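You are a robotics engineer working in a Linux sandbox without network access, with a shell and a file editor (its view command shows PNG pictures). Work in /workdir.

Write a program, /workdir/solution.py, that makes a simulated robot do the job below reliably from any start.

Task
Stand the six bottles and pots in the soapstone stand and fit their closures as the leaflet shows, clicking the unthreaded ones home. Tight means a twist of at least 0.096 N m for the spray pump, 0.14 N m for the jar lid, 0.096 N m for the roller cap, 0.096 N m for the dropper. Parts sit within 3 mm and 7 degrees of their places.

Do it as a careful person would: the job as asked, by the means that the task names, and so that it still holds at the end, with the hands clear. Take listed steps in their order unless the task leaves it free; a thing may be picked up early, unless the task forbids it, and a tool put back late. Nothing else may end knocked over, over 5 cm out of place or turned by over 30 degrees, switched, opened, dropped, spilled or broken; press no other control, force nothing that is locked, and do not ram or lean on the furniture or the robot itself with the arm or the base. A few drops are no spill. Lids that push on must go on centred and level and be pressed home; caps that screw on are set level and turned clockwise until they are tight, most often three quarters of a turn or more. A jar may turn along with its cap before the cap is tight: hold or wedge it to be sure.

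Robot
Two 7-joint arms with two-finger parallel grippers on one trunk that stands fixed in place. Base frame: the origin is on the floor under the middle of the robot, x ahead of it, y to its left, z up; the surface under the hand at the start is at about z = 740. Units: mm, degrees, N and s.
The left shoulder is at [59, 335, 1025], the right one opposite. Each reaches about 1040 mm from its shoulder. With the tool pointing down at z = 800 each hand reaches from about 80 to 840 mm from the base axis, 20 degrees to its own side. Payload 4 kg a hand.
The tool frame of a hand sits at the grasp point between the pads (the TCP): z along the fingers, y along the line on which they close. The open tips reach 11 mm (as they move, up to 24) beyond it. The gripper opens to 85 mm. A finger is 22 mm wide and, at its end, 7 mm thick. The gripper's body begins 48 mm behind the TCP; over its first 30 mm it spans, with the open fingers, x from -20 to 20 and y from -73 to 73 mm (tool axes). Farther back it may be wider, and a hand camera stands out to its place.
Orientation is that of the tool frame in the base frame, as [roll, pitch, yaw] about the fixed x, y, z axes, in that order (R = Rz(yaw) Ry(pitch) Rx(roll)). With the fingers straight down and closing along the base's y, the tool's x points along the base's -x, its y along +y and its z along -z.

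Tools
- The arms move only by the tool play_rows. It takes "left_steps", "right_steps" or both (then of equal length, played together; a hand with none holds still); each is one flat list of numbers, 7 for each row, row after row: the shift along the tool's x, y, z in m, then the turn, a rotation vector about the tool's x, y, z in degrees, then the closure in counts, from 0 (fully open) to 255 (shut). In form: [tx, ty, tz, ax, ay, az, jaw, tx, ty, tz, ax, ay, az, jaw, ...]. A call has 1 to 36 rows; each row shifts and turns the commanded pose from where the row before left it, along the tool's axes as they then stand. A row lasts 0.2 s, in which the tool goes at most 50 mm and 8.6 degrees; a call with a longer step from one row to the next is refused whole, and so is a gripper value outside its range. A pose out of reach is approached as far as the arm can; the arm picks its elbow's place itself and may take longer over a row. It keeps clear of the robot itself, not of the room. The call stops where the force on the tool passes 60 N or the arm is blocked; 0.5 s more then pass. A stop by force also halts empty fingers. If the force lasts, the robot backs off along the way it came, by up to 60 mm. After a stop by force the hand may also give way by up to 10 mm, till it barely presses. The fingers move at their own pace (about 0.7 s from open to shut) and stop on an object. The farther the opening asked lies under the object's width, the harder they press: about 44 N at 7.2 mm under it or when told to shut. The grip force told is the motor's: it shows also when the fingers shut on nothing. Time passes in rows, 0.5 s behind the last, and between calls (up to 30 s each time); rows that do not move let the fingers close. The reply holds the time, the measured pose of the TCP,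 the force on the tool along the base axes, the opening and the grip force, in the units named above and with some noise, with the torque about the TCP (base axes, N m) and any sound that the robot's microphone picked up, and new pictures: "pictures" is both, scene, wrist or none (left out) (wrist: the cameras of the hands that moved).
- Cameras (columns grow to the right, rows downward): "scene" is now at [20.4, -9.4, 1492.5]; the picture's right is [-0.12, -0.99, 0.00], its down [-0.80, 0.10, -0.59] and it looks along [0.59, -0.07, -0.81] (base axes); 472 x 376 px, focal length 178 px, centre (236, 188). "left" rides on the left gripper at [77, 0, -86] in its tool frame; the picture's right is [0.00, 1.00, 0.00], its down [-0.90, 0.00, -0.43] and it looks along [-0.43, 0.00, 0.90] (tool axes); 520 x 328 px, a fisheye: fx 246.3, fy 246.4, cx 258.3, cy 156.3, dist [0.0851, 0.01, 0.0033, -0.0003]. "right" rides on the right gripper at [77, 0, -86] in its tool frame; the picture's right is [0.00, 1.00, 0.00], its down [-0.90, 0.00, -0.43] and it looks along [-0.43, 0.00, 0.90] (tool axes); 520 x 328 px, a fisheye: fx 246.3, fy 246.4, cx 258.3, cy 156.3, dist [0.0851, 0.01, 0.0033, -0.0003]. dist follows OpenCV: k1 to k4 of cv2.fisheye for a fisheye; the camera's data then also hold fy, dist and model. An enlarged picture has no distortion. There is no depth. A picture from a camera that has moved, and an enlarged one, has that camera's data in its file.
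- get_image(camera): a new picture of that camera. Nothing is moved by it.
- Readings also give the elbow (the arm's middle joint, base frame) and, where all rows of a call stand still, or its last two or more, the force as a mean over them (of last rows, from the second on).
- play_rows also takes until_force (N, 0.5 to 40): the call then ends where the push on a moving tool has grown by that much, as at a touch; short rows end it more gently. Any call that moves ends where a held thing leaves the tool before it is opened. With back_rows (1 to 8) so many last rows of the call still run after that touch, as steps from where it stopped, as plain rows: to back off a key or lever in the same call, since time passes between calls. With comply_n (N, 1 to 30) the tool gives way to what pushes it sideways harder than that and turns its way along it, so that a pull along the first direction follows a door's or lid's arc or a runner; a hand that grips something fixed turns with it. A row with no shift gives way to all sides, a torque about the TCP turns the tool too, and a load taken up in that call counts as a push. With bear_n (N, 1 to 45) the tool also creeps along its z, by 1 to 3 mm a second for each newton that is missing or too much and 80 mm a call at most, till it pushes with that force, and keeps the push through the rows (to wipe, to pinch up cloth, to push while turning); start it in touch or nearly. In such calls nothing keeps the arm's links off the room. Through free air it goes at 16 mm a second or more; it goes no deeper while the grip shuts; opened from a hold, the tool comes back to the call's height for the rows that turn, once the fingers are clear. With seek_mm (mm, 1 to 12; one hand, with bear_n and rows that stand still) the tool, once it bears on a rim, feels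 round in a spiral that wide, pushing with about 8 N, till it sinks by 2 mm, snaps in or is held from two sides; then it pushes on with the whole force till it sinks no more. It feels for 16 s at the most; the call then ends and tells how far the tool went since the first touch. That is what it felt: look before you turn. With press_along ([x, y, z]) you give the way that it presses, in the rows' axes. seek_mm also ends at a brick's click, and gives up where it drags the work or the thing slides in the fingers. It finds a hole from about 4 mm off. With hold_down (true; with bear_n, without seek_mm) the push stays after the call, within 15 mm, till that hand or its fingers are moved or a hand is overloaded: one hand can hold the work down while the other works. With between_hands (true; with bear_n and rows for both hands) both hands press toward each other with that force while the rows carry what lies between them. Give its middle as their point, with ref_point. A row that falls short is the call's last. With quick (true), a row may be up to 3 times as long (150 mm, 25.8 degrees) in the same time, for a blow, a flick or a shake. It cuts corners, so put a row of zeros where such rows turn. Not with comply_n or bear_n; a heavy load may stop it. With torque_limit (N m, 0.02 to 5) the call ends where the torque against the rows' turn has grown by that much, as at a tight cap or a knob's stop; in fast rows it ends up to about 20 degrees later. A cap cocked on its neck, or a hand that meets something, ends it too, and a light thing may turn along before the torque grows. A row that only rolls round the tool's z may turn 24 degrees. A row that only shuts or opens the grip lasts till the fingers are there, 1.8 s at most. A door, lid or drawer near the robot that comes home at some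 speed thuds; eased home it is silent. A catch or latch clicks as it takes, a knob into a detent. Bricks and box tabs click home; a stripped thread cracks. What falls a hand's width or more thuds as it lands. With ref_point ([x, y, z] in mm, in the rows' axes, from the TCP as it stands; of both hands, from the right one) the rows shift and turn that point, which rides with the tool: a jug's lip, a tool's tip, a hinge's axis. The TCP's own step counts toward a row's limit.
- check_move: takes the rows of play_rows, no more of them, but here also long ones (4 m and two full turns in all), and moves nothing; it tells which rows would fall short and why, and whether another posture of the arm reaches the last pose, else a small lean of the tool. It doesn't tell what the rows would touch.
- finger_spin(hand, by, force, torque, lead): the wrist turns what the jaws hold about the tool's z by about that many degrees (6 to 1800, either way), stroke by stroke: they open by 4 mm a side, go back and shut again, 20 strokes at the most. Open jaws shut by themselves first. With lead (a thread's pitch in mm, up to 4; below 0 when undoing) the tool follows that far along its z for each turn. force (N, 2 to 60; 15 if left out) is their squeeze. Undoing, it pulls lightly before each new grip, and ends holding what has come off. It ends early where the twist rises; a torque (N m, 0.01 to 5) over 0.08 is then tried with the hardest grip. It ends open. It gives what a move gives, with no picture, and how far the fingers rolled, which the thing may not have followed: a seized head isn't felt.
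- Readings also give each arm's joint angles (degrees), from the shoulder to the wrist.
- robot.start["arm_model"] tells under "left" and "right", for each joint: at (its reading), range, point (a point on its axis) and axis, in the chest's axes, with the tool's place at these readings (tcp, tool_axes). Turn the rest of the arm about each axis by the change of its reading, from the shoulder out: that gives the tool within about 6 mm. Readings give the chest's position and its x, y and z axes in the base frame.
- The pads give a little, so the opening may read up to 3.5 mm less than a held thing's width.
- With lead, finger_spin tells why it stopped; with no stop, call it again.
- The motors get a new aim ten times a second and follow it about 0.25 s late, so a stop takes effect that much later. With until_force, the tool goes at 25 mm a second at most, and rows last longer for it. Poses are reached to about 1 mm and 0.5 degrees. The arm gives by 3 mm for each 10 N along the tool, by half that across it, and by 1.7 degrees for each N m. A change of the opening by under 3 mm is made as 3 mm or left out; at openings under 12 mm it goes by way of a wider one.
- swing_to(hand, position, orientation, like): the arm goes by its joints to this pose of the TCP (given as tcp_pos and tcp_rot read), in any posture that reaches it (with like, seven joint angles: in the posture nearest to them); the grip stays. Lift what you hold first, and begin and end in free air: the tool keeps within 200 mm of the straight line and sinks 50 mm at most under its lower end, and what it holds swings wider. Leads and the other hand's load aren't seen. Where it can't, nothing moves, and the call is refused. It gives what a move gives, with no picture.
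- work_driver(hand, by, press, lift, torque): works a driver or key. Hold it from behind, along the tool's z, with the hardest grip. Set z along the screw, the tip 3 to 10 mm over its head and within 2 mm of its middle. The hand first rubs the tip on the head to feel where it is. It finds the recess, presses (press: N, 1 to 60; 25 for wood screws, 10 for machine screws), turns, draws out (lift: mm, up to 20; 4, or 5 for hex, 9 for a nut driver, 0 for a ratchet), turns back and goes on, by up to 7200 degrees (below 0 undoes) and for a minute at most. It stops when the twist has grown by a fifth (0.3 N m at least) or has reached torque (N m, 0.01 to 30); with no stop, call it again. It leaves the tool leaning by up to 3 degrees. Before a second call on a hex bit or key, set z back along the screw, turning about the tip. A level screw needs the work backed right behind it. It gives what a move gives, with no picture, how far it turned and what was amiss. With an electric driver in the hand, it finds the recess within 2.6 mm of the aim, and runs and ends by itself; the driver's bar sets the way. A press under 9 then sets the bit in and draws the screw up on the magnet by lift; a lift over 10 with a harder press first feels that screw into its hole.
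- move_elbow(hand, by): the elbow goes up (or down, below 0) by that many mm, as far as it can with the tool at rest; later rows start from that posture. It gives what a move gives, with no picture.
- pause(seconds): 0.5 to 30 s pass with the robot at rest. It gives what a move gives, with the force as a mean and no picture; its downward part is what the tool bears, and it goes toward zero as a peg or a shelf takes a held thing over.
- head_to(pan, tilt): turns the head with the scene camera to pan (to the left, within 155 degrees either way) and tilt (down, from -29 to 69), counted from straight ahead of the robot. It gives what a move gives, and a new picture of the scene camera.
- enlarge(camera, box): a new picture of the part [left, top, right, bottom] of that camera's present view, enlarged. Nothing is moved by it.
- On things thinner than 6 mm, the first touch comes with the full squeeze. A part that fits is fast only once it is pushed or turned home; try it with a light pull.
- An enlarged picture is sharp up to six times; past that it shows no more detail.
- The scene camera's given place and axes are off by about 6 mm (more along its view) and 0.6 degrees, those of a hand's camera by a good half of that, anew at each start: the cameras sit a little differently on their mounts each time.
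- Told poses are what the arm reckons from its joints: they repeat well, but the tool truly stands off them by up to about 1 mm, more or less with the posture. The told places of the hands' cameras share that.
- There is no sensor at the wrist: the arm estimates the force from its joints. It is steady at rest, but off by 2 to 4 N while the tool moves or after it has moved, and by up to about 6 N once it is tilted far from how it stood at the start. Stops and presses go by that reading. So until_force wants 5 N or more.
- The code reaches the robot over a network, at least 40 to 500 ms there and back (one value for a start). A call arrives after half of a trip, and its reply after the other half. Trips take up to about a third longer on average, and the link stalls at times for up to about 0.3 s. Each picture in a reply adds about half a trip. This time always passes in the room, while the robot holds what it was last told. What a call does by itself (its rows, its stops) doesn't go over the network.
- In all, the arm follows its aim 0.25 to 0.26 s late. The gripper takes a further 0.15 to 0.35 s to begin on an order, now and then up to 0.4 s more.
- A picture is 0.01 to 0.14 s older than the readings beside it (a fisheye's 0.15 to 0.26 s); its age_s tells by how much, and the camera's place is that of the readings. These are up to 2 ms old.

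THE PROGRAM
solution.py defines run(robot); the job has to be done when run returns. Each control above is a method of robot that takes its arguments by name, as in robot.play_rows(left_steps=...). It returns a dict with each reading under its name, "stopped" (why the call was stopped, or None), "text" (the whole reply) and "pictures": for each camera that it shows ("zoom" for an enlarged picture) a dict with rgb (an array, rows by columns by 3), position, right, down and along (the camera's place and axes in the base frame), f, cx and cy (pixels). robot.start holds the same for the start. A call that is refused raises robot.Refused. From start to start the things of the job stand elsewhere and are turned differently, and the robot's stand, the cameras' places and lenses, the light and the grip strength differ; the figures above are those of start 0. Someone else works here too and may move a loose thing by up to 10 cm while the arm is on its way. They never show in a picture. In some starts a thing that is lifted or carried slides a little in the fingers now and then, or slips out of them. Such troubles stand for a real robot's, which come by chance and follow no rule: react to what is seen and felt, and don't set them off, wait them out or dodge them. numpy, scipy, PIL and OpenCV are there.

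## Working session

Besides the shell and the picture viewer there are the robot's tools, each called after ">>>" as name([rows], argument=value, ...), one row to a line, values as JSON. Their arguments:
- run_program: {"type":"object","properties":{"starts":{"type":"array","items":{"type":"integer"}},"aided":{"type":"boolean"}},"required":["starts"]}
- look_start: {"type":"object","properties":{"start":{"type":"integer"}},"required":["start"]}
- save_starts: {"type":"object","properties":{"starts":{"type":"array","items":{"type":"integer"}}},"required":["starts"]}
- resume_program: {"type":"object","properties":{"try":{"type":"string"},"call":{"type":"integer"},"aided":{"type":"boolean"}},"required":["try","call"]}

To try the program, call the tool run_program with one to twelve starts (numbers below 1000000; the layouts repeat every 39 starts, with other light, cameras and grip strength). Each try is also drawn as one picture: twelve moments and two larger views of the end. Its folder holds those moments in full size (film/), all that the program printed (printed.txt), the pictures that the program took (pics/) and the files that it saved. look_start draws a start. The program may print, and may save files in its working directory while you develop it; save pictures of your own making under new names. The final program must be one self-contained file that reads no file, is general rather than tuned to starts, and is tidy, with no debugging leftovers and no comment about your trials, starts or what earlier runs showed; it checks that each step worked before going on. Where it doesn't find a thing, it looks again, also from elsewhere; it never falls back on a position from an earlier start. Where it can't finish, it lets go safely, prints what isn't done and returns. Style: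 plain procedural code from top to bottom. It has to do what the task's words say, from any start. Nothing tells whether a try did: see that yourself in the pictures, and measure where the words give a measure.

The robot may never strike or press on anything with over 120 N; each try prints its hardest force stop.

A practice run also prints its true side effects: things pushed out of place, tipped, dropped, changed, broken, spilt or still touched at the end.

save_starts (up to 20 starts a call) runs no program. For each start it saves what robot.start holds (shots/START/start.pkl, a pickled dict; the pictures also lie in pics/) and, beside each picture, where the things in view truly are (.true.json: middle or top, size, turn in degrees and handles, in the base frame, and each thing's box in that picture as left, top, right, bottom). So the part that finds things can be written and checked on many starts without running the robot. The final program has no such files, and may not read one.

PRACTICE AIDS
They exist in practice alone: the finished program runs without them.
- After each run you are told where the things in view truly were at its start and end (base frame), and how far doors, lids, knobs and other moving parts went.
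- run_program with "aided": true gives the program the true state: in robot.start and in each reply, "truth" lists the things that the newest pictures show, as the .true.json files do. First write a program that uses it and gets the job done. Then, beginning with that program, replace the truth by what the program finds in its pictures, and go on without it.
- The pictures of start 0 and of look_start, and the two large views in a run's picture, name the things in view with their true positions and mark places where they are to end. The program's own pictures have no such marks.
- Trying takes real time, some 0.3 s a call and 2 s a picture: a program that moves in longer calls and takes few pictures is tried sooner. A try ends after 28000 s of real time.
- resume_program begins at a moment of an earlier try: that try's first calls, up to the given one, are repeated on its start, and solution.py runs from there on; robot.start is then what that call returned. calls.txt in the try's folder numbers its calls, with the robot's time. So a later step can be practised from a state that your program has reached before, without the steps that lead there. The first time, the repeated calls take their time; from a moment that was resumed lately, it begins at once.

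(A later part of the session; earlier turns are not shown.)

```bash
cd /workdir && cat src/i_plan.py
```

```text
def grip_table(name):
    """Tool poses in a part's frame that grip it soundly, with the part's width there and a cost for each."""
    shape = PARTS[name]
    if "grips" not in shape:
        table = []
        for rank, (low, high) in enumerate(GRIPS[name]):
            axis = np.linspace(low, high, 40)[:, None] * UP
            size = 2 * np.interp(axis[:, 2] * 0.999 + 0.001 * high, *shape["rings"][:, :2].T).max()
            tip, hand = tip_reach(size), np.array([prism(*box) for box in gripper_boxes(size + 1)])
            for tilt in (0, 180, *[side * tilt for tilt in (10, 20, 30, 40, 50, 60, 75, 90, 110, 130, 150) for side in (1, -1)]):
                rotation = turn([0, tilt, 0]) @ np.diag([1.0, -1, -1])
                ends = np.array([[11, 0, tip], [-11, 0, tip]]) @ rotation.T
                span = (low - 11 * (tilt % 180 > 0), high - 4) if abs(tilt) <= 90 else (low + 4, high + 11)
                levels = np.linspace(*span, int(np.clip((span[1] - span[0]) / 3, 2, 10)))
                for level, beyond in itertools.product(levels, (4.3, 5.5, 8, 11, 15) if tilt % 180 else (11,)):
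                    side = -1 if tilt >= 0 else 1
                    foot = ends[:, 2].min() if abs(tilt) <= 90 else ends[:, 2].max()
                    pose = frame(rotation, [side * (beyond - (side * ends[:, 0]).max()), 0, level - foot])
                    x, _, z = placed(inverse(pose), axis).T
                    margin = np.minimum(np.minimum(11 - np.abs(x), tip - z), z - tip + 36)
                    hold = np.clip(margin / 2.5, 0, 1).mean() * (high - low)
                    if hold < min(4, 0.4 * (high - low)):
                        continue
                    gaps = prism_distance(placed(inverse(pose), shape["skin"]), hand).min(axis=1)
                    if gaps[:6].min() > 0 and gaps[6:].min() > 1.5:
                        lever = np.linalg.norm(axis[margin > 0].mean(axis=0) - shape["middle"])
                        table.append((pose, size, 4 * max(0, 1 - hold / 16) + max(0, 7 - margin.max()) / 3 + lever / 40 + 1.5 * rank))
        spins = [frame(turn(UP * spin), [0, 0, 0]) for spin in (range(0, 360, 90) if shape["square"] else [0])]
        shape["grips"] = [np.array(column) for column in zip(*[(spin @ pose, size, cost)
                                                               for pose, size, cost in table for spin in spins])]
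    return shape["grips"]


def spun(pose, count):
    """A pose turned about its own axis in equal steps, beginning with its y axis level."""
    first = np.degrees(np.arctan2(pose[2, 1], pose[2, 0])) if count > 4 and abs(pose[2, 2]) < 0.99 else 0
    return np.array([pose @ frame(turn(UP * (first + 360 * k / count)), [0, 0, 0]) for k in range(count)])


def backed(pose, distance):
    return pose @ frame(np.eye(3), [0, 0, -distance])


def lean_of(poses):
    return np.degrees(np.arccos(np.clip(-poses[..., 2, 2], -1, 1)))


def room_costs(poses, sizes, skip, most_lean, play_room):
    """What it costs for the hand to stand at each pose, open by play_room, and to come and go along its fingers."""
    cost = np.where((lean_of(poses) <= most_lean) & (np.abs(poses[:, 2, 1]) < 0.62), (lean_of(poses) / 40) ** 2, np.inf)
    for snag in SNAGS:
        alike = np.abs(np.einsum("nij,ij->nj", poses[:, :3, 1:3], snag[:3, 1:3])).min(axis=1) > 0.9
        cost += 8 * (alike & (np.linalg.norm(poses[:, :3, 3] - snag[:3, 3], axis=1) < 20))
    grounds = ["table", "stand", *ROOM["boards"]]
    things = obstacles(skip=[*skip, *grounds, *TOWEL["rounds"]])
    ground = obstacles(skip=[name for name in [*POSES, *ROOM["fixtures"]] if name not in grounds])
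    walls = np.array([ROOM["fixtures"][name] for name in ("back wall", "left wall", "trunk")])
    for size in np.unique(sizes):
        wide = size + play_room
        for prisms, opening, back, least, ample, weight in (
                (ground, size, 0, 1.2, 2.5, 0.5), (ground, wide, 0, 1.2, 2.5, 0.5), (things, wide, 0, 1.5, 8, 3),
                (things, wide, 22, 2, 8, 3), (things, wide, BACK, 4, 12, 3), (walls, wide, BACK, 15, 20, 0.5),
                (towel_rounds(), wide, 0, -25, 5, 1.5)):
            todo = np.nonzero(np.isfinite(cost) & (sizes == size))[0]
            if len(todo):
                gap = nearest(backed(poses[todo], back), hand_points(opening), prisms, ample).min(axis=1)
                cost[todo] += np.where(gap < least, np.inf, weight * (1 - gap / ample))
    return cost


def reach_costs(hand, poses, cost, rise=0.0):
    """The costs with what the arm's posture adds to them, and the postures."""
    joints, cost, prisms = np.zeros((len(poses), 7)), cost.copy(), obstacles(hand)
    todo = np.nonzero(np.isfinite(cost))[0]
    if len(todo):
        keys = np.c_[poses[todo, :3, :3].reshape(-1, 9) * 20, poses[todo, :3, 3] / 25].round()
        _, first, same = np.unique(keys, axis=0, return_index=True, return_inverse=True)
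        samples = poses[todo[first]]
        found, price = best_postures(hand, samples, angles(hand), prisms)
        samples[:, 2, 3] += rise
        price = np.maximum(price, best_postures(hand, samples, angles(hand), prisms)[1]) if rise else price
        joints[todo], cost[todo] = found[same.ravel()], cost[todo] + price[same.ravel()]
    return cost, joints


def way_in(hand, pose, near, stops):
    """Joint angles at each of some stops that the arm can pass in straight lines from a pose on, or None."""
    joints, cost = (row[0] for row in best_postures(hand, [pose], near, obstacles(hand)))
    passed = []
    for start, end in zip([pose, *stops], stops):
        path = follow(hand, joints, start, end) if np.isfinite(cost) else None
        if path is None:
            return None
        joints = path[-1]
        passed.append((end, joints))
    return passed


def checked(name, plan, pick_near, put_near, rise):
    """A plan with its postures, if the arm has a free way to the part and on with it to the goal; else None."""
    hand, pick, put = plan["hand"], plan["start"] @ plan["grip"], plan["goal"] @ plan["grip"]
    picking = way_in(hand, pick, pick_near, [shifted(pick, UP * lift_height(name, plan["start"])), pick, backed(pick, BACK)])
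    putting = picking and way_in(hand, put, put_near, [backed(put, BACK), put, shifted(put, rise * UP)])
    if putting and free_way(hand, (tool(hand), angles(hand)), picking[-1], hand_clusters(plan["size"] + plan["play"]), obstacles(hand)) \
            and free_way(hand, picking[0], putting[-1], hand_clusters(plan["size"], (name, inverse(plan["grip"]))), obstacles(hand, [name])):
        return dict(plan, posture=picking[-1][1], over=putting[-1][1])
    return None


def lift_height(name, pose):
    """How far a part has to rise to be off what it rests on and out of whatever it is in."""
    around = [part for part in [*SLEEVES, *DONE] if part in POSES and np.linalg.norm(POSES[part][:2, 3] - pose[:2, 3]) < 8]
    return max([25] + [POSES[part][2, 3] + PARTS[part]["height"] + 12 - pose[2, 3] for part in around if pose[2, 2] > 0.9])


def plan_move(name, goals, most_lean, rise, hands=HANDS, extra=0.0):
    """The best way to take a part from where it is to one of some poses with one grip, or None."""
    grips, sizes, grip_cost = grip_table(name)
    starts = POSES[name][None] if PARTS[name]["square"] else spun(POSES[name], 24)
    ends = [poses[:, None] @ grips for poses in (starts, goals)]
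    usable = (lean_of(ends[0]) <= 65).any(axis=0) & (lean_of(ends[1]) <= most_lean).any(axis=0)
    if not usable.any():
        return None
    grips, sizes, grip_cost = grips[usable], sizes[usable], grip_cost[usable]
    picks, puts = (poses[:, usable].reshape(-1, 4, 4) for poses in ends)
    for play_room in (13, 7):
        pick_room = room_costs(picks, np.tile(sizes, len(starts)), [name], 65, play_room)
        possible = np.tile(np.isfinite(pick_room).reshape(len(starts), -1).any(axis=0), len(goals))
        put_room = np.full(len(puts), np.inf)
        put_room[possible] = room_costs(puts[possible], np.tile(sizes, len(goals))[possible], [name], most_lean, 8)
        options = []
        for hand in hands:
            pick_cost, pick_joints = reach_costs(hand, picks, pick_room)
            if not np.isfinite(pick_cost).any():
                continue
            put_cost, put_joints = reach_costs(hand, puts, put_room + (lean_of(puts) / 40) ** 2, rise)
            pick_cost, put_cost = pick_cost.reshape(len(starts), -1), put_cost.reshape(len(goals), -1) + np.reshape(extra, (-1, 1))
            total = grip_cost + pick_cost.min(axis=0) + put_cost.min(axis=0)
            for k in np.argsort(total)[:12]:
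                start, goal = pick_cost[:, k].argmin(), put_cost[:, k].argmin()
                options.append((total[k], hand, k, start, goal, pick_joints[start * len(grips) + k], put_joints[goal * len(grips) + k]))
        for cost, hand, k, start, goal, pick_near, put_near in sorted(options, key=lambda option: option[0]):
            if not np.isfinite(cost):
                break
            plan = checked(name, {"cost": cost, "hand": hand, "grip": grips[k], "size": sizes[k], "play": play_room,
                                  "start": starts[start], "goal": goals[goal]}, pick_near, put_near, rise)
            if plan:
                return plan
    return None


def free_places(name, count):
    """Flat places with much room round them, where a hand works well."""
    grid = np.stack(np.meshgrid(*[np.arange(low + 90, high - 90, 15) for low, high in zip(ROOM["low"], ROOM["high"])]),
                    axis=-1).reshape(-1, 2)
    levels = [floors(place, PARTS[name]["extent"] + 12) for place in grid]
    points = np.array([[*place, level[0]] for place, level in zip(grid, levels) if len(level) == 1])
    gaps = prism_distance(points + 14 * UP, obstacles(skip=[name, "table", *ROOM["boards"]])).min(axis=0)
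    for lost in set(LAST) - set(POSES):
        gaps = np.minimum(gaps, np.linalg.norm(points - LAST[lost], axis=1) - 40)
    worth = (np.minimum(gaps - PARTS[name]["extent"], 60) - 0.05 * np.linalg.norm(points - POSES[name][:3, 3], axis=1)
             - 0.3 * np.maximum(np.abs(points[:, 0] - 500) - 110, 0) - 0.5 * np.maximum(np.abs(points[:, 1] + 30) - 380, 0))
    places = []
    for _ in range(count):
        places.append(points[worth.argmax()])
        worth[np.linalg.norm(points - places[-1], axis=1) < 90] = -np.inf
    return places


def resting_poses(name, place, tilt):
    """The poses in which a part rests at a place with its axis at a tilt."""
    turns = [(0, tilt, spin) for spin in range(0, 360, 15)] if tilt % 180 == 0 else \
        [(heading, tilt, spin) for heading in range(0, 360, 30) for spin in range(0, 360, 90)]
    shape = PARTS[name]
    return np.array([frame(rotation, place - (rotation @ shape["middle"]) * [1, 1, 0] - UP * (shape["skin"] @ rotation[2]).min())
                     for rotation in Rotation.from_euler("ZYZ", turns, degrees=True).as_matrix()])


def raising_costs(poses):
    """For each pose of a lying part, how awkward it is for either hand to come at it aslant from its top end."""
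    headings = np.degrees(np.arctan2(poses[:, 1, 2], poses[:, 0, 2]))
    slants = np.array([frame(hand_down(heading, 45), pose[:3, 3]) for heading, pose in zip(headings, poses)])
    slants = np.r_[slants, slants @ frame(turn(UP * 180), [0, 0, 0])]
    costs = [best_postures(hand, slants, angles(hand), obstacles(hand))[1] for hand in HANDS]
    return 2 * np.reshape(costs, (4, -1)).min(axis=0)


def parkings(name, lying):
    """Moves that leave a part in the open, upright or lying; a squat one may be let go aslant, to tip by itself."""
    shape = PARTS[name]
    tilt = min(shape["rests"], key=lambda rest: abs(rest - 90)) if lying else 0
    squat = 0.35 < shape["radius"] / shape["height"] < 0.7 and not shape["square"] and name not in SLEEVED
    if (abs(tilt - 90) > 15 if lying else name in SLEEVED) or not grip_ease(name, POSES[name], (), 65, 7):
        return
    for slant, place in itertools.product((0, 20) if squat else (0,), free_places(name, 6)):
        goals, rests = resting_poses(name, place, tilt + slant), resting_poses(name, place, tilt)
        plan = plan_move(name, goals, 60, 25, extra=raising_costs(goals) if lying else 0)
        if plan:
            yield dict(plan, rest=max(rests, key=lambda pose: np.sum(pose[:3, :3] * plan["goal"][:3, :3])))


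def grip_ease(name, pose, skip=(), most_lean=50, play_room=13):
    """From 0 up: how many and how good the grips are that a part at a pose allows."""
    grips, sizes, grip_cost = grip_table(name)
    starts = pose[None] if PARTS[name]["square"] else spun(pose, 12)
    picks = (starts[:, None] @ grips).reshape(-1, 4, 4)
    cost = room_costs(picks, np.tile(sizes, len(starts)), [name, *skip], most_lean, play_room) + np.tile(grip_cost, len(starts))
    return np.exp(-np.minimum(*(reach_costs(hand, picks, cost)[0] for hand in HANDS)) / 4).sum()


def pushes(name, way, length):
    """Tool poses from which the shut fingers can push a part some length along a level way, and a cost for each."""
    skin, middle = placed(POSES[name], PARTS[name]["skin"]), placed(POSES[name], PARTS[name]["middle"])
    fingers, others, own = hand_points(0), obstacles(skip=[name]), np.array(part_prisms(name, POSES[name]))
    heading, poses, costs = np.degrees(np.arctan2(way[1], way[0])), [], []
    levels = [level for level in floors(middle, 60) if skin[:, 2].min() - 2 < level < skin[:, 2].max() - 6]
    for yaw, lean, level in itertools.product(range(0, 360, 90), (0, 20, -20, 35, -35), levels):
        tip = np.array([*middle[:2], level + 2.5 + 11 * abs(np.sin(np.radians(lean)))])
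        pose = backed(frame(hand_down(heading + yaw, lean), tip), tip_reach(0))
        for aside in (0, 6, -6) if yaw % 180 else (0,):
            line = np.array([shifted(pose, aside * np.cross(UP, way) - back * way) for back in np.arange(90, 0, -1.5)])
            touching = nearest(line, fingers[:4], own, 4).min(axis=1) < 3
            start = line[touching.argmax() - 1]
            path = [shifted(start, way * ahead) for ahead in np.linspace(0, length + 4, 8)] + [backed(start, back) for back in (20, BACK)]
            gaps = nearest(np.array(path), fingers, others, 8)
            if touching.any() and gaps.min() > 1.5 and nearest(np.array(path[-2:] + [start]), fingers, own, 4).min() > 2:
                poses.append(start)
                costs.append(abs(lean) / 12 + abs(aside) / 4 + (level - skin[:, 2].min()) / 5 - gaps[:, 4:].min() / 4)
                break
    return np.array(poses).reshape(-1, 4, 4), np.array(costs)


def plan_nudge(name):
    """A push with the shut fingers that brings a part to where it is easier to grip, or None."""
    skin, others, options = placed(POSES[name], PARTS[name]["skin"]) + 1.5 * UP, obstacles(skip=[name]), []
    for heading, length in itertools.product(range(0, 360, 20), (22, 42)):
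        way = turn(UP * heading)[:, 0]
        gaps = [prism_distance(skin + way * ahead, others).min() for ahead in np.linspace(0, length + 5, 12)]
        poses, cost = pushes(name, way, length) if min(gaps) > min(gaps[0], 0) - 2.5 else ([], [])
        if len(poses):
            end = shifted(POSES[name], way * length)
            flat = rested(name, end)
            worth = 2 * np.log(grip_ease(name, end if flat is None else flat) + 0.02) + min(*gaps, 1) - length / 20
            for hand in HANDS:
                price, joints = reach_costs(hand, poses, cost - worth)
                options += [(price[k], hand, poses[k], joints[k], way * length) for k in np.nonzero(np.isfinite(price))[0]]
    for _, hand, pose, near, push in sorted(options, key=lambda option: option[0])[:40]:
        stops = way_in(hand, pose, near, [shifted(pose, push), pose, backed(pose, BACK)])
        if stops and free_way(hand, (tool(hand), angles(hand)), stops[-1], hand_points(0), obstacles(hand)):
            return {"hand": hand, "start": pose, "push": push, "posture": stops[-1][1]}
    return None
```

```bash
cd /workdir && cat src/c_motion.py src/e_room.py
```

```text
def call(control, **arguments):
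    try:
        reply = getattr(LINK["robot"], control)(**arguments)
    except LINK["robot"].Refused as refusal:
        raise Setback(f"{control} was refused: {refusal}")
    NOW.update(reply)
    if any(line.startswith("heard") and ("snap" in line or "click" in line) for line in reply["text"].splitlines()):
        LINK["clicked"] = True
    return reply


def tool(hand):
    return frame(Rotation.from_euler("xyz", NOW[hand + "_tcp_rot"], degrees=True).as_matrix(), NOW[hand + "_tcp_pos"])


def angles(hand):
    return np.array(NOW[hand + "_joint angles"], float)


def width(hand):
    return float(np.clip(NOW[hand + "_gripper_width"], 0, 85))


def force_on(hand):
    return np.array(NOW[hand + "_wrist_force"], float)


def other(hand):
    return HANDS[hand == "left"]


def note_berth(hand):
    """Note where an arm stands, with a wide berth round it for the other arm to keep away from."""
    points = forward(hand, angles(hand)[None])[0][0]
    corners = [*points[[1, 3, 5]], tool(hand)[:3, 3]]
    rows = ROOM["berths"][hand] = []
    for start, end, radius in zip(corners[:-1], corners[1:], (85, 85, 125)):
        axes = Rotation.align_vectors([end - start], [UP])[0].as_matrix()
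        rows.append(prism(frame(axes, start), radius, radius, -60, np.linalg.norm(end - start) + 45, radius))


def obstacles(hand=None, skip=()):
    """All that is in the way, with the other arm at its rest if a hand is named."""
    rows = [row for name, row in ROOM["fixtures"].items() if name not in skip] + (ROOM["berths"][other(hand)] if hand else [])
    for name, pose in POSES.items():
        if name not in skip:
            rows += part_prisms(name, pose)
    return np.array(rows)


def towel_rounds():
    return np.array([ROOM["fixtures"][name] for name in TOWEL["rounds"] if name in ROOM["fixtures"]]).reshape(-1, 16)


def part_clusters(name, pose):
    skin = PARTS[name]["skin"]
    thirds = np.array_split(skin[np.argsort(skin[:, 2], kind="stable")], 3)
    return placed(pose, [third[np.linspace(0, len(third) - 1, 152).astype(int)] for third in thirds])


def hand_clusters(opening, held=None):
    """Clusters of points on a hand and on what it holds, in the tool frame."""
    return np.concatenate([hand_points(opening), part_clusters(*held)]) if held else hand_points(opening)


def carried(hand):
    return hand_clusters(width(hand), HELD.get(hand))


def arm_gaps(hand, joints, prisms):
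    balls = arm_balls(hand, joints)
    prisms = prisms[prisms[:, 12:15].max(axis=1) > 25]
    gaps = prism_distance(balls.reshape(-1, 3), prisms).min(axis=0).reshape(len(joints), -1)
    return gaps.min(axis=1) - 50


def path_gaps(hand, joints, clusters, prisms, slack=0.0):
    """How far the hand with its load, and the arm with some slack, keep from the prisms in each posture."""
    gaps = nearest(tool_poses(hand, joints), clusters, prisms).min(axis=1)
    return np.minimum(gaps, arm_gaps(hand, joints, prisms) - 8 + slack)


def best_postures(hand, poses, near, prisms):
    """For each tool pose the handiest joint angles and a cost, which is infinite out of reach."""
    poses = np.asarray(poses)
    best, cost = np.zeros((len(poses), 7)), np.full(len(poses), np.inf)
    for swivel in (0, 22, -22, 45, -45, 70, -70):
        todo = np.nonzero(cost > abs(swivel) / 30)[0]
        for joints, room in zip(*postures(hand, poses[todo], swivel)) if len(todo) else ():
            gap = np.full(len(todo), -1.0)
            if (room > 6).any():
                gap[room > 6] = arm_gaps(hand, joints[room > 6], prisms)
            price = (abs(swivel) / 30 + np.abs(joints - near).max(axis=1) / 120 + np.maximum(0, 20 - room) / 7
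                     + np.maximum(0, 45 - gap) / 12 + np.maximum(0, 20 - np.abs(joints[:, 5])) / 12
                     + np.maximum(0, 32 - joints[:, 3]) / 6)
            better = (gap > 20) & (joints[:, 3] > 18) & (price < cost[todo])
            best[todo[better]], cost[todo[better]] = joints[better], price[better]
    return best, cost


def between(start, end, step=10.0, angle=4.0):
    """Poses along the straight way from start to end, both included."""
    twist, shift = turn_between(start, end), end[:3, 3] - start[:3, 3]
    count = int(max(1, np.ceil(np.linalg.norm(shift) / step), np.ceil(np.linalg.norm(twist) / angle)))
    return np.array([frame(start[:3, :3] @ turn(twist * share), start[:3, 3] + shift * share)
                     for share in np.linspace(0, 1, count + 1)])


def follow(hand, joints, start, end):
    """The joint angles that rows from start to end will pass through, or None where the arm can't follow."""
    path = [np.asarray(joints, float)]
    least = min(2, joint_room(hand, path[0]) - 1.5)
    poses = between(start, end, 12, 5)
    fastest = 4.5 + np.linalg.norm(turn_between(poses[0], poses[1]))
    for pose in poses[1:]:
        joints, miss = solve_joints(hand, pose[None], path[-1][None], 6)
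        if miss[0] > 1 or joint_room(hand, joints[0]) < least or joints[0, 3] < min(12, path[0][3] - 1) \
                or abs(joints[0, 4] - path[-1][4]) > fastest:
            return None
        path.append(joints[0])


def play(hand, rows, **options):
    """Play rows of shift (mm) and turn (degrees); returns the last reply."""
    counts = int(round(np.clip(255 * (1 - JAWS[hand] / 85), 0, 255)))
    for at in range(0, len(rows), 36):
        steps = [float(x) for row in rows[at:at + 36] for x in (*np.divide(row[:3], 1000), *row[3:], counts)]
        reply = call("play_rows", **{hand + "_steps": steps}, **options)
        if reply["stopped"]:
            break
    return reply


def rows_between(start, end, step, angle):
    poses = between(start, end, step, angle)
    return [[*(inverse(a) @ b)[:3, 3], *turn_between(a, b)] for a, b in zip(poses[:-1], poses[1:])]


def check_arrival(hand, goal, reply):
    if reply["stopped"] or np.linalg.norm(tool(hand)[:3, 3] - goal[:3, 3]) > 4 or \
            np.linalg.norm(turn_between(tool(hand), goal)) > 3:
        raise Setback(f"the {hand} hand did not get there: {reply['stopped']}")


def glide(hand, goal, step=40.0, angle=8.0):
    """Go straight to a pose; an arm that starts under strain needs a second go."""
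    reply = play(hand, rows_between(tool(hand), goal, step, angle))
    if not reply["stopped"] and np.linalg.norm(tool(hand)[:3, 3] - goal[:3, 3]) > 2:
        reply = play(hand, rows_between(tool(hand), goal, min(step, 10), angle))
    check_arrival(hand, goal, reply)


def feel(hand, goal, force, step=4.0):
    """Go straight toward a goal until something is touched; returns how far short of it the hand is left, at ease."""
    way = unit((goal - tool(hand))[:3, 3])
    stopped = play(hand, rows_between(tool(hand), goal, step, 2), until_force=force)["stopped"]
    short = float(way @ (goal - tool(hand))[:3, 3])
    if not stopped and short > 1.5:
        play(hand, [[*-way @ tool(hand)[:3, :3] * short / 2, 0, 0, 0]] * 2)
    return short


def set_jaws(hand, opening):
    JAWS[hand] = opening
    return play(hand, [np.zeros(6)])


def swing(hand, joints, goal):
    """Go by the joints, in pieces so short that the robot takes them and the arm keeps to the way that was checked."""
    start, done = angles(hand), 0.0
    longest = [36] * 6 + [75] if hand in HELD else [70] * 6 + [360]
    piece = 1 / (int((np.abs(joints - start) / longest).max()) + 1)
    while done < 0.999:
        like = start + (done + piece) * (joints - start)
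        pose = goal if done + piece > 0.999 else tool_poses(hand, like[None])[0]
        try:
            reply = call("swing_to", hand=hand, position=pose[:3, 3].tolist(), like=like.tolist(),
                         orientation=Rotation.from_matrix(pose[:3, :3]).as_euler("xyz", True).tolist())
        except Setback:
            note("REFUSED", angles(hand), like, list(HELD))
            if piece * np.abs(joints - start).max() < 6:
                raise
            piece /= 2
            continue
        check_arrival(hand, pose, reply)
        done += piece


def joint_line(hand, start, end):
    coarse = tool_poses(hand, np.linspace(start, end, 9))[:, :3, 3]
    length = np.linalg.norm(np.diff(coarse, axis=0), axis=1).sum() + 2.5 * np.abs(end - start).max()
    return np.linspace(start, end, int(length / 12) + 2)


def route(hand, start, goal, clusters, prisms):
    """Legs (pose, joint angles or None for a straight line) from one (pose, joint angles) to another, or None."""
    def gap(path):
        return -1.0 if path is None else path_gaps(hand, path, clusters, prisms, slack).min()

    slack = max(0, 23 - arm_gaps(hand, start[1][None], prisms)[0])
    margins = [min(gap(joints[None]) - 1.5, 12) for _, joints in (start, goal)]
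    straight = follow(hand, start[1], start[0], goal[0]) if np.abs(goal[1] - start[1]).max() < 60 else None
    if straight is not None and np.abs(straight[-1] - goal[1]).max() < 14 and gap(straight) > max(min(margins), 5):
        return [(goal[0], None)]
    for rise in (0, 50, 110, 180, 260):
        level = min(start[0][2, 3], goal[0][2, 3]) + rise
        tops = [shifted(pose, UP * max(0, level - pose[2, 3])) for pose, _ in (start, goal)]
        lifts = [follow(hand, joints, pose, top) for (pose, joints), top in zip((start, goal), tops)]
        if any(lift is None or gap(lift) < margin for lift, margin in zip(lifts, margins)):
            break
        if gap(joint_line(hand, lifts[0][-1], lifts[1][-1])) > 12:
            return [(tops[0], None), (tops[1], lifts[1][-1]), (goal[0], None)]
    return None


def free_way(hand, start, goal, clusters, prisms):
    """A route that leads clear of everything, by way of a stop high up if need be; or None."""
    legs = route(hand, start, goal, clusters, prisms)
    side = 1 if hand == "left" else -1
    for pose in [frame(hand_down(yaw), [420, side * y, 1080]) for y in (130, 260) for yaw in (0, 90, -90)]:
        if legs is None:
            stop = pose, postures(hand, pose[None], 0)[0][0, 0]
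            last = route(hand, stop, goal, clusters, prisms)
            first = last and route(hand, start, stop, clusters, prisms)
            legs = first and first + last
    return legs


def travel(hand, goal, posture=None):
    """Bring the hand to a pose in free air without touching anything."""
    prisms = obstacles(hand)
    if posture is None:
        posture, cost = (row[0] for row in best_postures(hand, [goal], angles(hand), prisms))
        if not np.isfinite(cost):
            raise Setback(f"the {hand} hand can't reach {goal[:3, 3].round()}")
    legs = free_way(hand, (tool(hand), angles(hand)), (goal, posture), carried(hand), prisms)
    if legs is None:
        raise Setback(f"the {hand} hand has no free way to {goal[:3, 3].round()}")
    for pose, joints in legs:
        if joints is not None:
            swing(hand, joints, pose)
        elif np.linalg.norm(pose[:3, 3] - tool(hand)[:3, 3]) > 2 or np.linalg.norm(turn_between(pose, tool(hand))) > 1:
            glide(hand, pose)


def rest(hand):
    """Take an arm out of the way, to its own side."""
    goal = frame(hand_down(0, -10), REST[hand])
    if np.linalg.norm(tool(hand)[:3, 3] - goal[:3, 3]) > 20:
        travel(hand, goal)
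        note_berth(hand)


def engage(hand):
    """Make room for a hand to work."""
    rest(other(hand))


def table_picture(views, height, step):
    """The plane at a height as the views show it, and the place (x, y) of each of its cells."""
    places = np.stack(np.meshgrid(np.arange(100, 1250, step), np.arange(-1100, 1100, step), indexing="ij"), axis=-1)
    picture = np.zeros(places.shape[:2] + (3,), np.uint8)
    for view in views:
        pixels = project(view, np.dstack([places, np.full(places.shape[:2], height)]))
        picture[inside(view, pixels)] = sample(view["rgb"], pixels[inside(view, pixels)])
    return picture, places


def blobs(mask, least):
    count, labels, stats, _ = cv2.connectedComponentsWithStats(mask.astype(np.uint8))
    order = sorted(range(1, count), key=lambda k: -stats[k, cv2.CC_STAT_AREA])
    return [labels == k for k in order if stats[k, cv2.CC_STAT_AREA] >= least]


def block(low, high):
    middle, half = np.add(low, high) / 2, np.subtract(high, low) / 2
    return prism(frame(np.eye(3), middle), half[0], half[1], -half[2], half[2])


def note_leaflet(foot, margin):
    ROOM["leaflet"] = foot
    face = foot @ frame(turn([0, LEAFLET["lean"], 0]), [0, 0, 0]) @ frame(np.eye(3), [60, 0, 0])
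    ROOM["fixtures"]["leaflet"] = prism(face, 60 + margin, LEAFLET["half"] + margin, -30, LEAFLET["high"])


def find_room(views):
    """Find the table's top between the walls, the leaflet and the boards."""
    step, top = 4, ROOM["top"]
    picture, places = table_picture(views, top, step)
    shade = tint(cv2.GaussianBlur(picture, (0, 0), 0.8))
    x, y = places[..., 0], places[..., 1]
    wood_tint = np.median(shade[(np.abs(x - 350) < 70) & (np.abs(y) < 250)], axis=0)
    wood = np.linalg.norm((shade - wood_tint) / [0.17, 0.32], axis=2) < 1
    wood = blobs(ndimage.binary_opening(wood, np.ones((2, 2))), 0)[0]
    front, back = x[wood.sum(axis=1) > 25, 0][[0, -1]]
    right, left = y[0, wood.sum(axis=0) > 25][[0, -1]]
    ROOM.update(low=np.array([front, right]), high=np.array([back, left]))
    fixtures = ROOM["fixtures"]
    fixtures["table"] = block([front, right - 500, top - 100], [back + 500, left + 500, top])
    fixtures["unseen things"] = block([front, right, top - 100], [back, left, top + 110])
    fixtures["back wall"] = block([back - 10, -2000, 0], [back + 500, 2000, 2500])
    fixtures["left wall"] = block([-500, left - 10, 0], [2000, left + 500, 2500])
    fixtures["window sill"] = block([back - 75, -2000, top + 320], [back + 500, 2000, top + 420])
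    depth = np.where(wood, x, 0).max(axis=0)
    cut = (depth < back - 110) & (y[0] > right + 40) & (y[0] < left - 40)
    if cut.sum() < 25:
        raise Setback("the leaflet is not in view")
    foot = np.percentile(depth[cut], 55)
    span = y[0, blobs((cut & (depth < foot + 40))[None], 0)[0][0]]
    note_leaflet(frame(np.eye(3), [foot, span.mean(), top]), 20)
    bare = (~wood & (shade[..., 0] < wood_tint[0] - 0.1) & (x < back - 60)).astype(np.float32)
    size = 2 * np.array(BOARD["half"]) // step
    within, around = (ndimage.uniform_filter(bare, size + extra) for extra in (-2, 6))
    fit = (2.2 * within - 1.2 * around) * ((places > ROOM["low"] + 130) & (places < ROOM["high"] - 130)).all(axis=2)
    for number in range(2):
        middle = places[np.unravel_index(fit.argmax(), fit.shape)]
        fit[(np.abs(places - middle) < 2 * np.array(BOARD["half"]) + 60).all(axis=2)] = 0
        ROOM["boards"][number] = frame(np.eye(3), [*middle, top + BOARD["high"]])
        fixtures[number] = prism(ROOM["boards"][number], *BOARD["half"], -BOARD["high"], 0)


def spot_stand(views):
    """The stand's rough pose, by the pattern of its dark pockets."""
    step, height = 3, ROOM["top"] + STAND["high"]
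    picture, places = table_picture(views, height, step)
    grey = picture[..., 1:].mean(axis=2).astype(np.float32)
    grid = np.stack(np.meshgrid(*[np.arange(-48, 49) * step] * 2, indexing="ij"), axis=-1)
    on_table = ((places > ROOM["low"] + 60) & (places < ROOM["high"] - 60)).all(axis=2)[48:-48, 48:-48]
    best = (-1, None)
    for yaw in range(0, 360, 6):
        local = grid @ turn([0, 0, yaw])[:2, :2]
        pattern = np.ones(grid.shape[:2], np.float32)
        for name, place in POCKETS.items():
            pattern[np.abs(local - place).max(axis=2) < PARTS[name]["radius"]] = 0
        mask = (np.abs(local) < STAND["half"]).all(axis=2).astype(np.float32)
        scores = np.nan_to_num(cv2.matchTemplate(grey, pattern, cv2.TM_CCOEFF_NORMED, mask=mask), posinf=0) * on_table
        row, column = np.unravel_index(scores.argmax(), scores.shape)
        if scores.max() > best[0]:
            best = (scores.max(), frame(turn([0, 0, yaw]), [*places[row + 48, column + 48], height]))
    return best
```

```bash
cd /workdir && cat src/b_shapes.py
```

```text
def bottle(half, shoulder, neck, height):
    """Outline of a square bottle as rings (height, half width, corner radius)."""
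    corner = 0.48 * half
    return [(0, half - 2, corner - 1), (2, half, corner), (shoulder - 4.5, half, corner),
            (shoulder - 1.3, half - 1.4, corner), (shoulder, neck, neck), (height, neck, neck)]


def lathed(*profile):
    """Outline of a round thing from (height, radius) pairs."""
    return [(z, r, r) for z, r in profile]


PARTS = {
    "almond oil bottle": dict(rings=bottle(16, 54.5, 8.6, 68), mouth=(68, 6)),
    "roller bottle": dict(rings=bottle(13, 59.5, 8.1, 72), mouth=(72, 6)),
    "rose water bottle": dict(rings=bottle(18, 72.5, 8.6, 86), mouth=(86, 6)),
    "powder shaker": dict(rings=bottle(21, 51, 16.7, 62), mouth=(62, 14.3)),
    "kohl pot": dict(rings=bottle(15, 32, 7.7, 40), mouth=(40, 4.1)),
    "cream jar": dict(rings=bottle(24, 23.7, 21.2, 34), mouth=(34, 18)),
    "spray pump": dict(rings=lathed((0, 1.5), (54, 1.5), (59, 4.3), (62, 4.3), (62, 13), (77.3, 13), (79.5, 11),
                                    (79.5, 10), (85, 10), (86, 9), (86, 2), (94, 2))),
    "spray nozzle": dict(rings=lathed((0, 7.5), (12.5, 7.5), (14, 6.2)), mouth=(0, 3)),
    "spray cap": dict(rings=lathed((0, 13), (24, 13), (26, 11.3)), mouth=(0, 11)),
    "roller ball insert": dict(rings=lathed((0, 4.3), (1.5, 5.7), (7, 5.7), (7, 8.5), (9.5, 8.5), (9.5, 7.25),
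                                            (16.5, 7.25), (18.3, 5.5), (18.3, 4.2), (20, 3), (21, 0.8))),
    "roller cap": dict(rings=lathed((0, 11.8), (28.3, 11.8), (30, 10.3)), mouth=(0, 10)),
    "dropper": dict(rings=lathed((0, 1.5), (10, 3.2), (46, 3.2), (46, 12.4), (62, 12.4), (64, 10.5), (64, 8),
                                 (66, 8), (68, 6.3), (82, 7), (88.5, 5), (90, 3))),
    "inner disc": dict(rings=lathed((0, 17), (3, 18), (3, 20.5), (5, 20.5), (5, 5.8), (13, 5.8), (14, 5))),
    "jar lid": dict(rings=lathed((0, 25), (22, 25), (24, 23.3)), mouth=(0, 22.5)),
    "kohl stick": dict(rings=lathed((0, 1.1), (2, 1.5), (20, 1.5), (24, 3.6), (28, 3.6), (28, 7.2), (41, 7.2),
                                    (44.5, 4), (49.5, 5), (55, 0.3))),
    "sifter": dict(rings=lathed((0, 13), (1.5, 14), (6, 14), (6, 17), (13, 17), (14, 16.2))),
    "shaker cap": dict(rings=lathed((0, 21), (20, 21), (22, 19.4)), mouth=(0, 18)),
}
SLEEVES = {"long sleeve": (78, 8.8, 4.7), "middle sleeve": (62, 8.6, 4), "short sleeve": (32, 8, 4),
           "ring": (10, 10.2, 6.2)}
PARTS.update({name: dict(rings=lathed((0, radius), (high, radius)), mouth=(high, bore))
              for name, (high, radius, bore) in SLEEVES.items()})

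# A colour is a stretch between two tints, taken against the stand's, and a tolerance.
WHITE = (0.01, 0.07, 0.06, -0.02, 0.05)
GOLD = (0.08, -0.62, 0.3, -1.0, 0.1)
WOOD = (0.12, -0.2, 0.22, -0.36, 0.06)
COLOURS = {"almond oil bottle": (0.45, -0.3, 0.6, -0.9, 0.08), "roller bottle": (-0.12, 0.45, -0.45, 0.85, 0.15),
           "rose water bottle": (0.4, 0.18, 0.62, 0.28, 0.08), "powder shaker": (0.17, -0.7, 0.4, -1.8, 0.12),
           "kohl pot": (0, 0.1, 0.04, 0.03, 0.12), "cream jar": (0.02, 0.05, 0.07, -0.15, 0.05), "spray pump": WHITE,
           "spray nozzle": (0.85, 0.36, 1.35, 0.65, 0.13), "spray cap": (0.17, 0.13, 0.25, 0.09, 0.05),
           "roller ball insert": WHITE, "roller cap": (-0.08, 0.1, 0.08, -0.02, 0.06), "dropper": (0, 0.1, 0.04, 0.03, 0.12),
           "inner disc": (-0.22, -0.15, -0.36, -0.27, 0.06), "jar lid": GOLD, "kohl stick": GOLD, "sifter": WHITE,
           "shaker cap": (0.42, -0.3, 0.75, -0.9, 0.09), "label": (0.03, -0.08, 0.14, -0.22, 0.07),
           "towel": (0.15, 0.2, 0.8, 0.3, 0.085), **dict.fromkeys(SLEEVES, WOOD)}
LABELLED = ("almond oil bottle", "roller bottle", "rose water bottle", "powder shaker", "kohl pot")
DARK = ("kohl pot", "dropper")
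POINTED = ("kohl stick", "roller ball insert")
MIRRORING = ("roller cap",)
SLEEVED = {"spray pump": "long sleeve", "dropper": "middle sleeve", "kohl stick": "short sleeve", "roller ball insert": "ring"}
POCKETS = {"almond oil bottle": (82, 38), "roller bottle": (0, 38), "rose water bottle": (-82, 38),
           "powder shaker": (82, -30), "kohl pot": (0, -30), "cream jar": (-82, -30)}
# Stretches along its axis by which each part may be gripped.
GRIPS = {"almond oil bottle": [(2, 50), (56, 68)], "roller bottle": [(2, 55), (61, 72)],
         "rose water bottle": [(2, 68), (74, 86)], "powder shaker": [(2, 46), (53, 62)],
         "kohl pot": [(2, 27), (33, 40)], "cream jar": [(2, 19), (25, 34)], "spray pump": [(62, 77)],
         "spray nozzle": [(0, 12.5)], "spray cap": [(0, 24)], "roller ball insert": [(7, 16.5)],
         "roller cap": [(0, 28)], "dropper": [(46, 62)], "inner disc": [(6.3, 13), (1, 5)], "jar lid": [(0, 22)],
         "kohl stick": [(28, 41)], "sifter": [(6, 13)], "shaker cap": [(0, 20)]}
# In the leaflet's order: what each closure goes on, its height on that when home, and its twist in N m if threaded.
SEATS = {"spray pump": ("rose water bottle", 11, 0.096), "spray nozzle": ("spray pump", 87, 0),
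         "spray cap": ("spray pump", 79, 0), "roller ball insert": ("roller bottle", 65, 0),
         "roller cap": ("roller bottle", 61, 0.096), "dropper": ("almond oil bottle", 9, 0.096),
         "inner disc": ("cream jar", 30, 0), "jar lid": ("cream jar", 25, 0.14), "kohl stick": ("kohl pot", 12, 0),
         "sifter": ("powder shaker", 56, 0), "shaker cap": ("powder shaker", 53, 0)}
STAND = {"half": (125, 70), "high": 23, "depth": 13}
BOARD = {"half": (150, 140), "high": 10, "rim": 4}
TOWEL = {"high": 62, "rounds": [f"towel {number}" for number in range(14)]}
LEAFLET = {"half": 210, "high": 310, "lean": 12}


def prism(pose, half_x, half_y, low, high, corner=0.0):
    """A rounded box along a pose's z, as one row: axes, centre, half sizes, corner radius."""
    centre = placed(pose, [0, 0, (low + high) / 2])
    return np.r_[pose[:3, :3].ravel(), centre, half_x, half_y, (high - low) / 2, corner]


def prism_distance(points, prisms):
    """Signed distances of points (..., n, 3) from prisms (..., 16)."""
    axes = prisms[..., :9].reshape(prisms.shape[:-1] + (3, 3))
    local = np.abs((points - prisms[..., None, 9:12]) @ axes) - prisms[..., None, 12:15]
    corner = prisms[..., None, 15]
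    x, y, z = local[..., 0] + corner, local[..., 1] + corner, local[..., 2]
    side = np.hypot(np.maximum(x, 0), np.maximum(y, 0)) + np.minimum(np.maximum(x, y), 0) - corner
    return np.hypot(np.maximum(side, 0), np.maximum(z, 0)) + np.minimum(np.maximum(side, z), 0)


def blocked(points, directions, prisms, margin=0.0):
    """Which rays from points along directions run into one of the prisms."""
    if len(prisms) == 0:
        return np.zeros(len(points), bool)
    axes, half = prisms[:, :9].reshape(-1, 3, 3), prisms[:, None, 12:15] + margin
    start, way = (points - prisms[:, None, 9:12]) @ axes, directions @ axes + 1e-9
    ends = (-half - start) / way, (half - start) / way
    near, far = np.minimum(*ends).max(axis=2), np.maximum(*ends).min(axis=2)
    radius = (np.linalg.norm(prisms[:, 12:14] - prisms[:, 15:], axis=1) + prisms[:, 15] + margin)[:, None]
    start, way = start[..., :2], way[..., :2]
    speed = (way * way).sum(axis=2) + 1e-12
    middle = -(start * way).sum(axis=2) / speed
    spread = middle ** 2 - ((start * start).sum(axis=2) - radius ** 2) / speed
    chord = np.sqrt(np.maximum(spread, 0))
    near, far = np.maximum(np.maximum(near, middle - chord), 0), np.minimum(np.minimum(far, middle + chord), 1)
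    return ((spread > 0) & (far > near)).any(axis=0)


def part_prisms(name, pose):
    if name == "stand":
        return [prism(pose, *STAND["half"], -STAND["high"], 0)]
    stack = []
    rings = PARTS[name]["rings"]
    for below, above in zip(rings[:-1], rings[1:]):
        _, half, corner = max(below, above, key=lambda ring: ring[1])
        if above[0] - below[0] < 0.1:
            continue
        if stack and abs(stack[-1][2] - half) < 1.7:
            stack[-1][1:] = [above[0], *max(stack[-1][2:], [half, corner])]
        else:
            stack.append([below[0], above[0], half, corner])
    return [prism(pose, half, half, low, high, corner) for low, high, half, corner in stack]


def ring_points(rings):
    """Points round each ring, the outward directions there and the length that each point stands for."""
    rings = np.array(rings, float)
    flat, corner = (rings[:, 1] - rings[:, 2])[:, None, None], rings[:, 2, None, None]
    square = flat.max() > 0
    bends = np.radians(np.linspace(0, 90, 6) if square else np.arange(0, 90, 7.5))
    outward, offsets = np.c_[np.cos(bends), np.sin(bends)], np.ones((len(bends), 2))
    if square:
        outward = np.r_[outward, np.tile([0, 1], (6, 1))]
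        offsets = np.r_[offsets, np.c_[np.linspace(1, -1, 8)[1:-1], np.ones(6)]]
    quarters = [turn([0, 0, 90 * k])[:2, :2].T for k in range(4)]
    outward, offsets = (np.concatenate([rows @ quarter for quarter in quarters]) for rows in (outward, offsets))
    level = np.broadcast_to(rings[:, 0, None, None], (len(rings), len(outward), 1))
    points = np.concatenate([flat * offsets + corner * outward, level], axis=2)
    lengths = np.linalg.norm(np.roll(points, 1, axis=1) - np.roll(points, -1, axis=1), axis=2) / 2
    return points, np.c_[outward, np.zeros(len(outward))], lengths


def prepare_shape(shape):
    """Add to a shape the surface points and normals that drawing and fitting it need."""
    rings = np.array(shape["rings"], float)
    points, outward, lengths = ring_points(rings)
    rise = np.diff(points, axis=0)
    sides = unit(outward * rise[..., 2:] - UP * (rise * outward).sum(axis=2, keepdims=True))
    cap = np.broadcast_to(UP, (1,) + outward.shape)
    shape.update(rings=rings, points=points, outward=outward, lengths=lengths, height=rings[-1, 0],
                 normals=np.concatenate([-cap, sides, cap]), radius=rings[:, 1].max(),
                 square=bool((rings[:, 1] > rings[:, 2]).any()))
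    fine = np.arange(0.25, shape["height"], 0.5)
    shape["middle"] = UP * np.average(fine, weights=np.interp(fine, rings[:, 0], rings[:, 1]) ** 2)
    below, above = shape["normals"][:-1], shape["normals"][1:]
    shape["folds"] = np.degrees(np.arctan2(above[..., 2], (above * outward).sum(axis=2))
                                - np.arctan2(below[..., 2], (below * outward).sum(axis=2)))
    hull = cv2.convexHull(np.r_[rings[:, [1, 0]], rings[:, [1, 0]] * [-1, 1]].astype(np.float32))[:, 0]
    shape["rests"] = [float(np.degrees(np.arctan2(run[1], run[0]))) for at, run in zip(hull, np.roll(hull, -1, axis=0) - hull)
                      if run[1] >= 0 and run @ run > 30 and 0.15 < (shape["middle"][1:] - at) @ run / (run @ run) < 0.9]
    shape["extent"] = np.linalg.norm(points - shape["middle"], axis=2).max()
    levels = np.linspace(0.03, 0.97, 14) * shape["height"]
    slices = np.stack([levels] + [np.interp(levels, rings[:, 0], rings[:, k]) for k in (1, 2)], axis=1)
    shape["skin"] = np.concatenate([points[:, ::4], ring_points(slices)[0][:, ::4]]).reshape(-1, 3)
    shape["core"] = np.array([prism(np.eye(4), half - 0.3, half - 0.3, a[0] + 0.2, b[0] - 0.2, corner - 0.3)
                              for a, b in zip(rings[:-1], rings[1:]) if b[0] - a[0] > 0.5
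                              for half, corner in [min(a[1:], b[1:], key=lambda ring: ring[0])]])


def tip_reach(opening):
    """How far the fingertips stand out beyond the TCP at an opening."""
    return np.sqrt(57.5 ** 2 - (opening / 2 - 5.7) ** 2) - 33


def box_points(pose, half_x, half_y, low, high):
    steps = np.linspace(-1, 1, 6)
    grid = np.stack(np.meshgrid(steps, steps, steps), axis=-1).reshape(-1, 3)
    shell = grid[np.abs(grid).max(axis=1) == 1]
    return placed(pose, shell * [half_x, half_y, (high - low) / 2] + [0, 0, (low + high) / 2])


def link_box(start, end, half_x, half_y):
    """A finger link between two points (y, z) of the tool frame."""
    run = np.subtract(end, start)
    rotation = turn([np.degrees(np.arctan2(-run[0], run[1])), 0, 0])
    return frame(rotation, [0, *start]), half_x, half_y, -half_y, np.linalg.norm(run) + half_y


def gripper_boxes(opening):
    """The hand in its tool frame as boxes; the first four are the fingers' ends."""
    tip, gap = tip_reach(opening), opening / 2
    swing = np.radians(43) * (1 - opening / 85.3)
    knuckle = np.array([30.6 + 31.8 * np.cos(swing - 0.13), -83.5 + 31.8 * np.sin(swing - 0.13)])
    boxes = []
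    for half_x, near, far, low, high in ((11, 0, 7.3, -38, 0), (7, 7, 14, -38, -4), (12, 1, 20, -52, -37)):
        boxes += [(frame(np.eye(3), [0, side * (gap + (near + far) / 2), tip]), half_x, (far - near) / 2, low, high)
                  for side in (1, -1)]
    for side in (np.array([1, 1]), np.array([-1, 1])):
        boxes.append(link_box(knuckle * side, [gap + 25.5, tip - 51] * side, 15, 7))
        boxes.append(link_box([13.2, -77.5] * side, [gap + 7.5, tip - 44.5] * side, 19.5, 6.5))
        boxes.append((frame(np.eye(3), [0, 22 * side[0], 0]), 16, 22, -98, -47))
    for yaw in (0, 45, 90, 135):
        boxes.append((frame(turn([0, 0, yaw]), [0, 0, 0]), 37, 15, -150, -97))
    boxes.append((frame(np.eye(3), [-44, 0, 0]), 12, 17, -122, -78))
    boxes.append((frame(turn([0, -25.4, 0]), [81, 0, -99]), 14, 14, -14, 14))
    boxes.append((frame(np.eye(3), [52, 0, 0]), 18, 6, -128, -100))
    boxes += [(frame(np.eye(3), [57, y, 0]), 23, 24, -164, -136) for y in (-23, 23)]
    return boxes


def nearest(poses, clusters, prisms, far=30.0):
    """Least distance, up to far, between prisms and each cluster of points carried by each pose."""
    gaps = np.full((len(poses), len(clusters)), far)
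    centres = clusters.mean(axis=1)
    radii = np.linalg.norm(clusters - centres[:, None], axis=2).max(axis=1)
    reach = (np.linalg.norm(centres, axis=1) + radii).max()
    prisms = prisms[prism_distance(poses[:, :3, 3], prisms).min(axis=1) < reach + far]
    if len(prisms):
        middles = (centres @ poses[:, :3, :3].transpose(0, 2, 1) + poses[:, None, :3, 3]).reshape(-1, 3)
        rough = prism_distance(middles, prisms).reshape(len(prisms), len(poses), -1) - radii
        which, pose, cluster = np.nonzero(rough < far)
        for at in range(0, len(which), 2000):
            w, p, c = which[at:at + 2000], pose[at:at + 2000], cluster[at:at + 2000]
            points = clusters[c] @ poses[p, :3, :3].transpose(0, 2, 1) + poses[p, None, :3, 3]
            np.minimum.at(gaps, (p, c), prism_distance(points, prisms[w]).min(axis=1))
    return gaps


def hand_points(opening):
    return np.array([box_points(*box) for box in gripper_boxes(opening)])


def arm_balls(hand, joints):
    """Centres of a chain of balls that fills the arm from the shoulder to the gripper."""
    points = forward(hand, np.asarray(joints, float))[0]
    corners = points[:, [1, 3, 5, 6]]
    return np.concatenate([corners[:, i, None] + np.linspace(0, 1, count)[:, None] *
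                           (corners[:, i + 1] - corners[:, i])[:, None] for i, count in enumerate((9, 9, 6))], axis=1)
```

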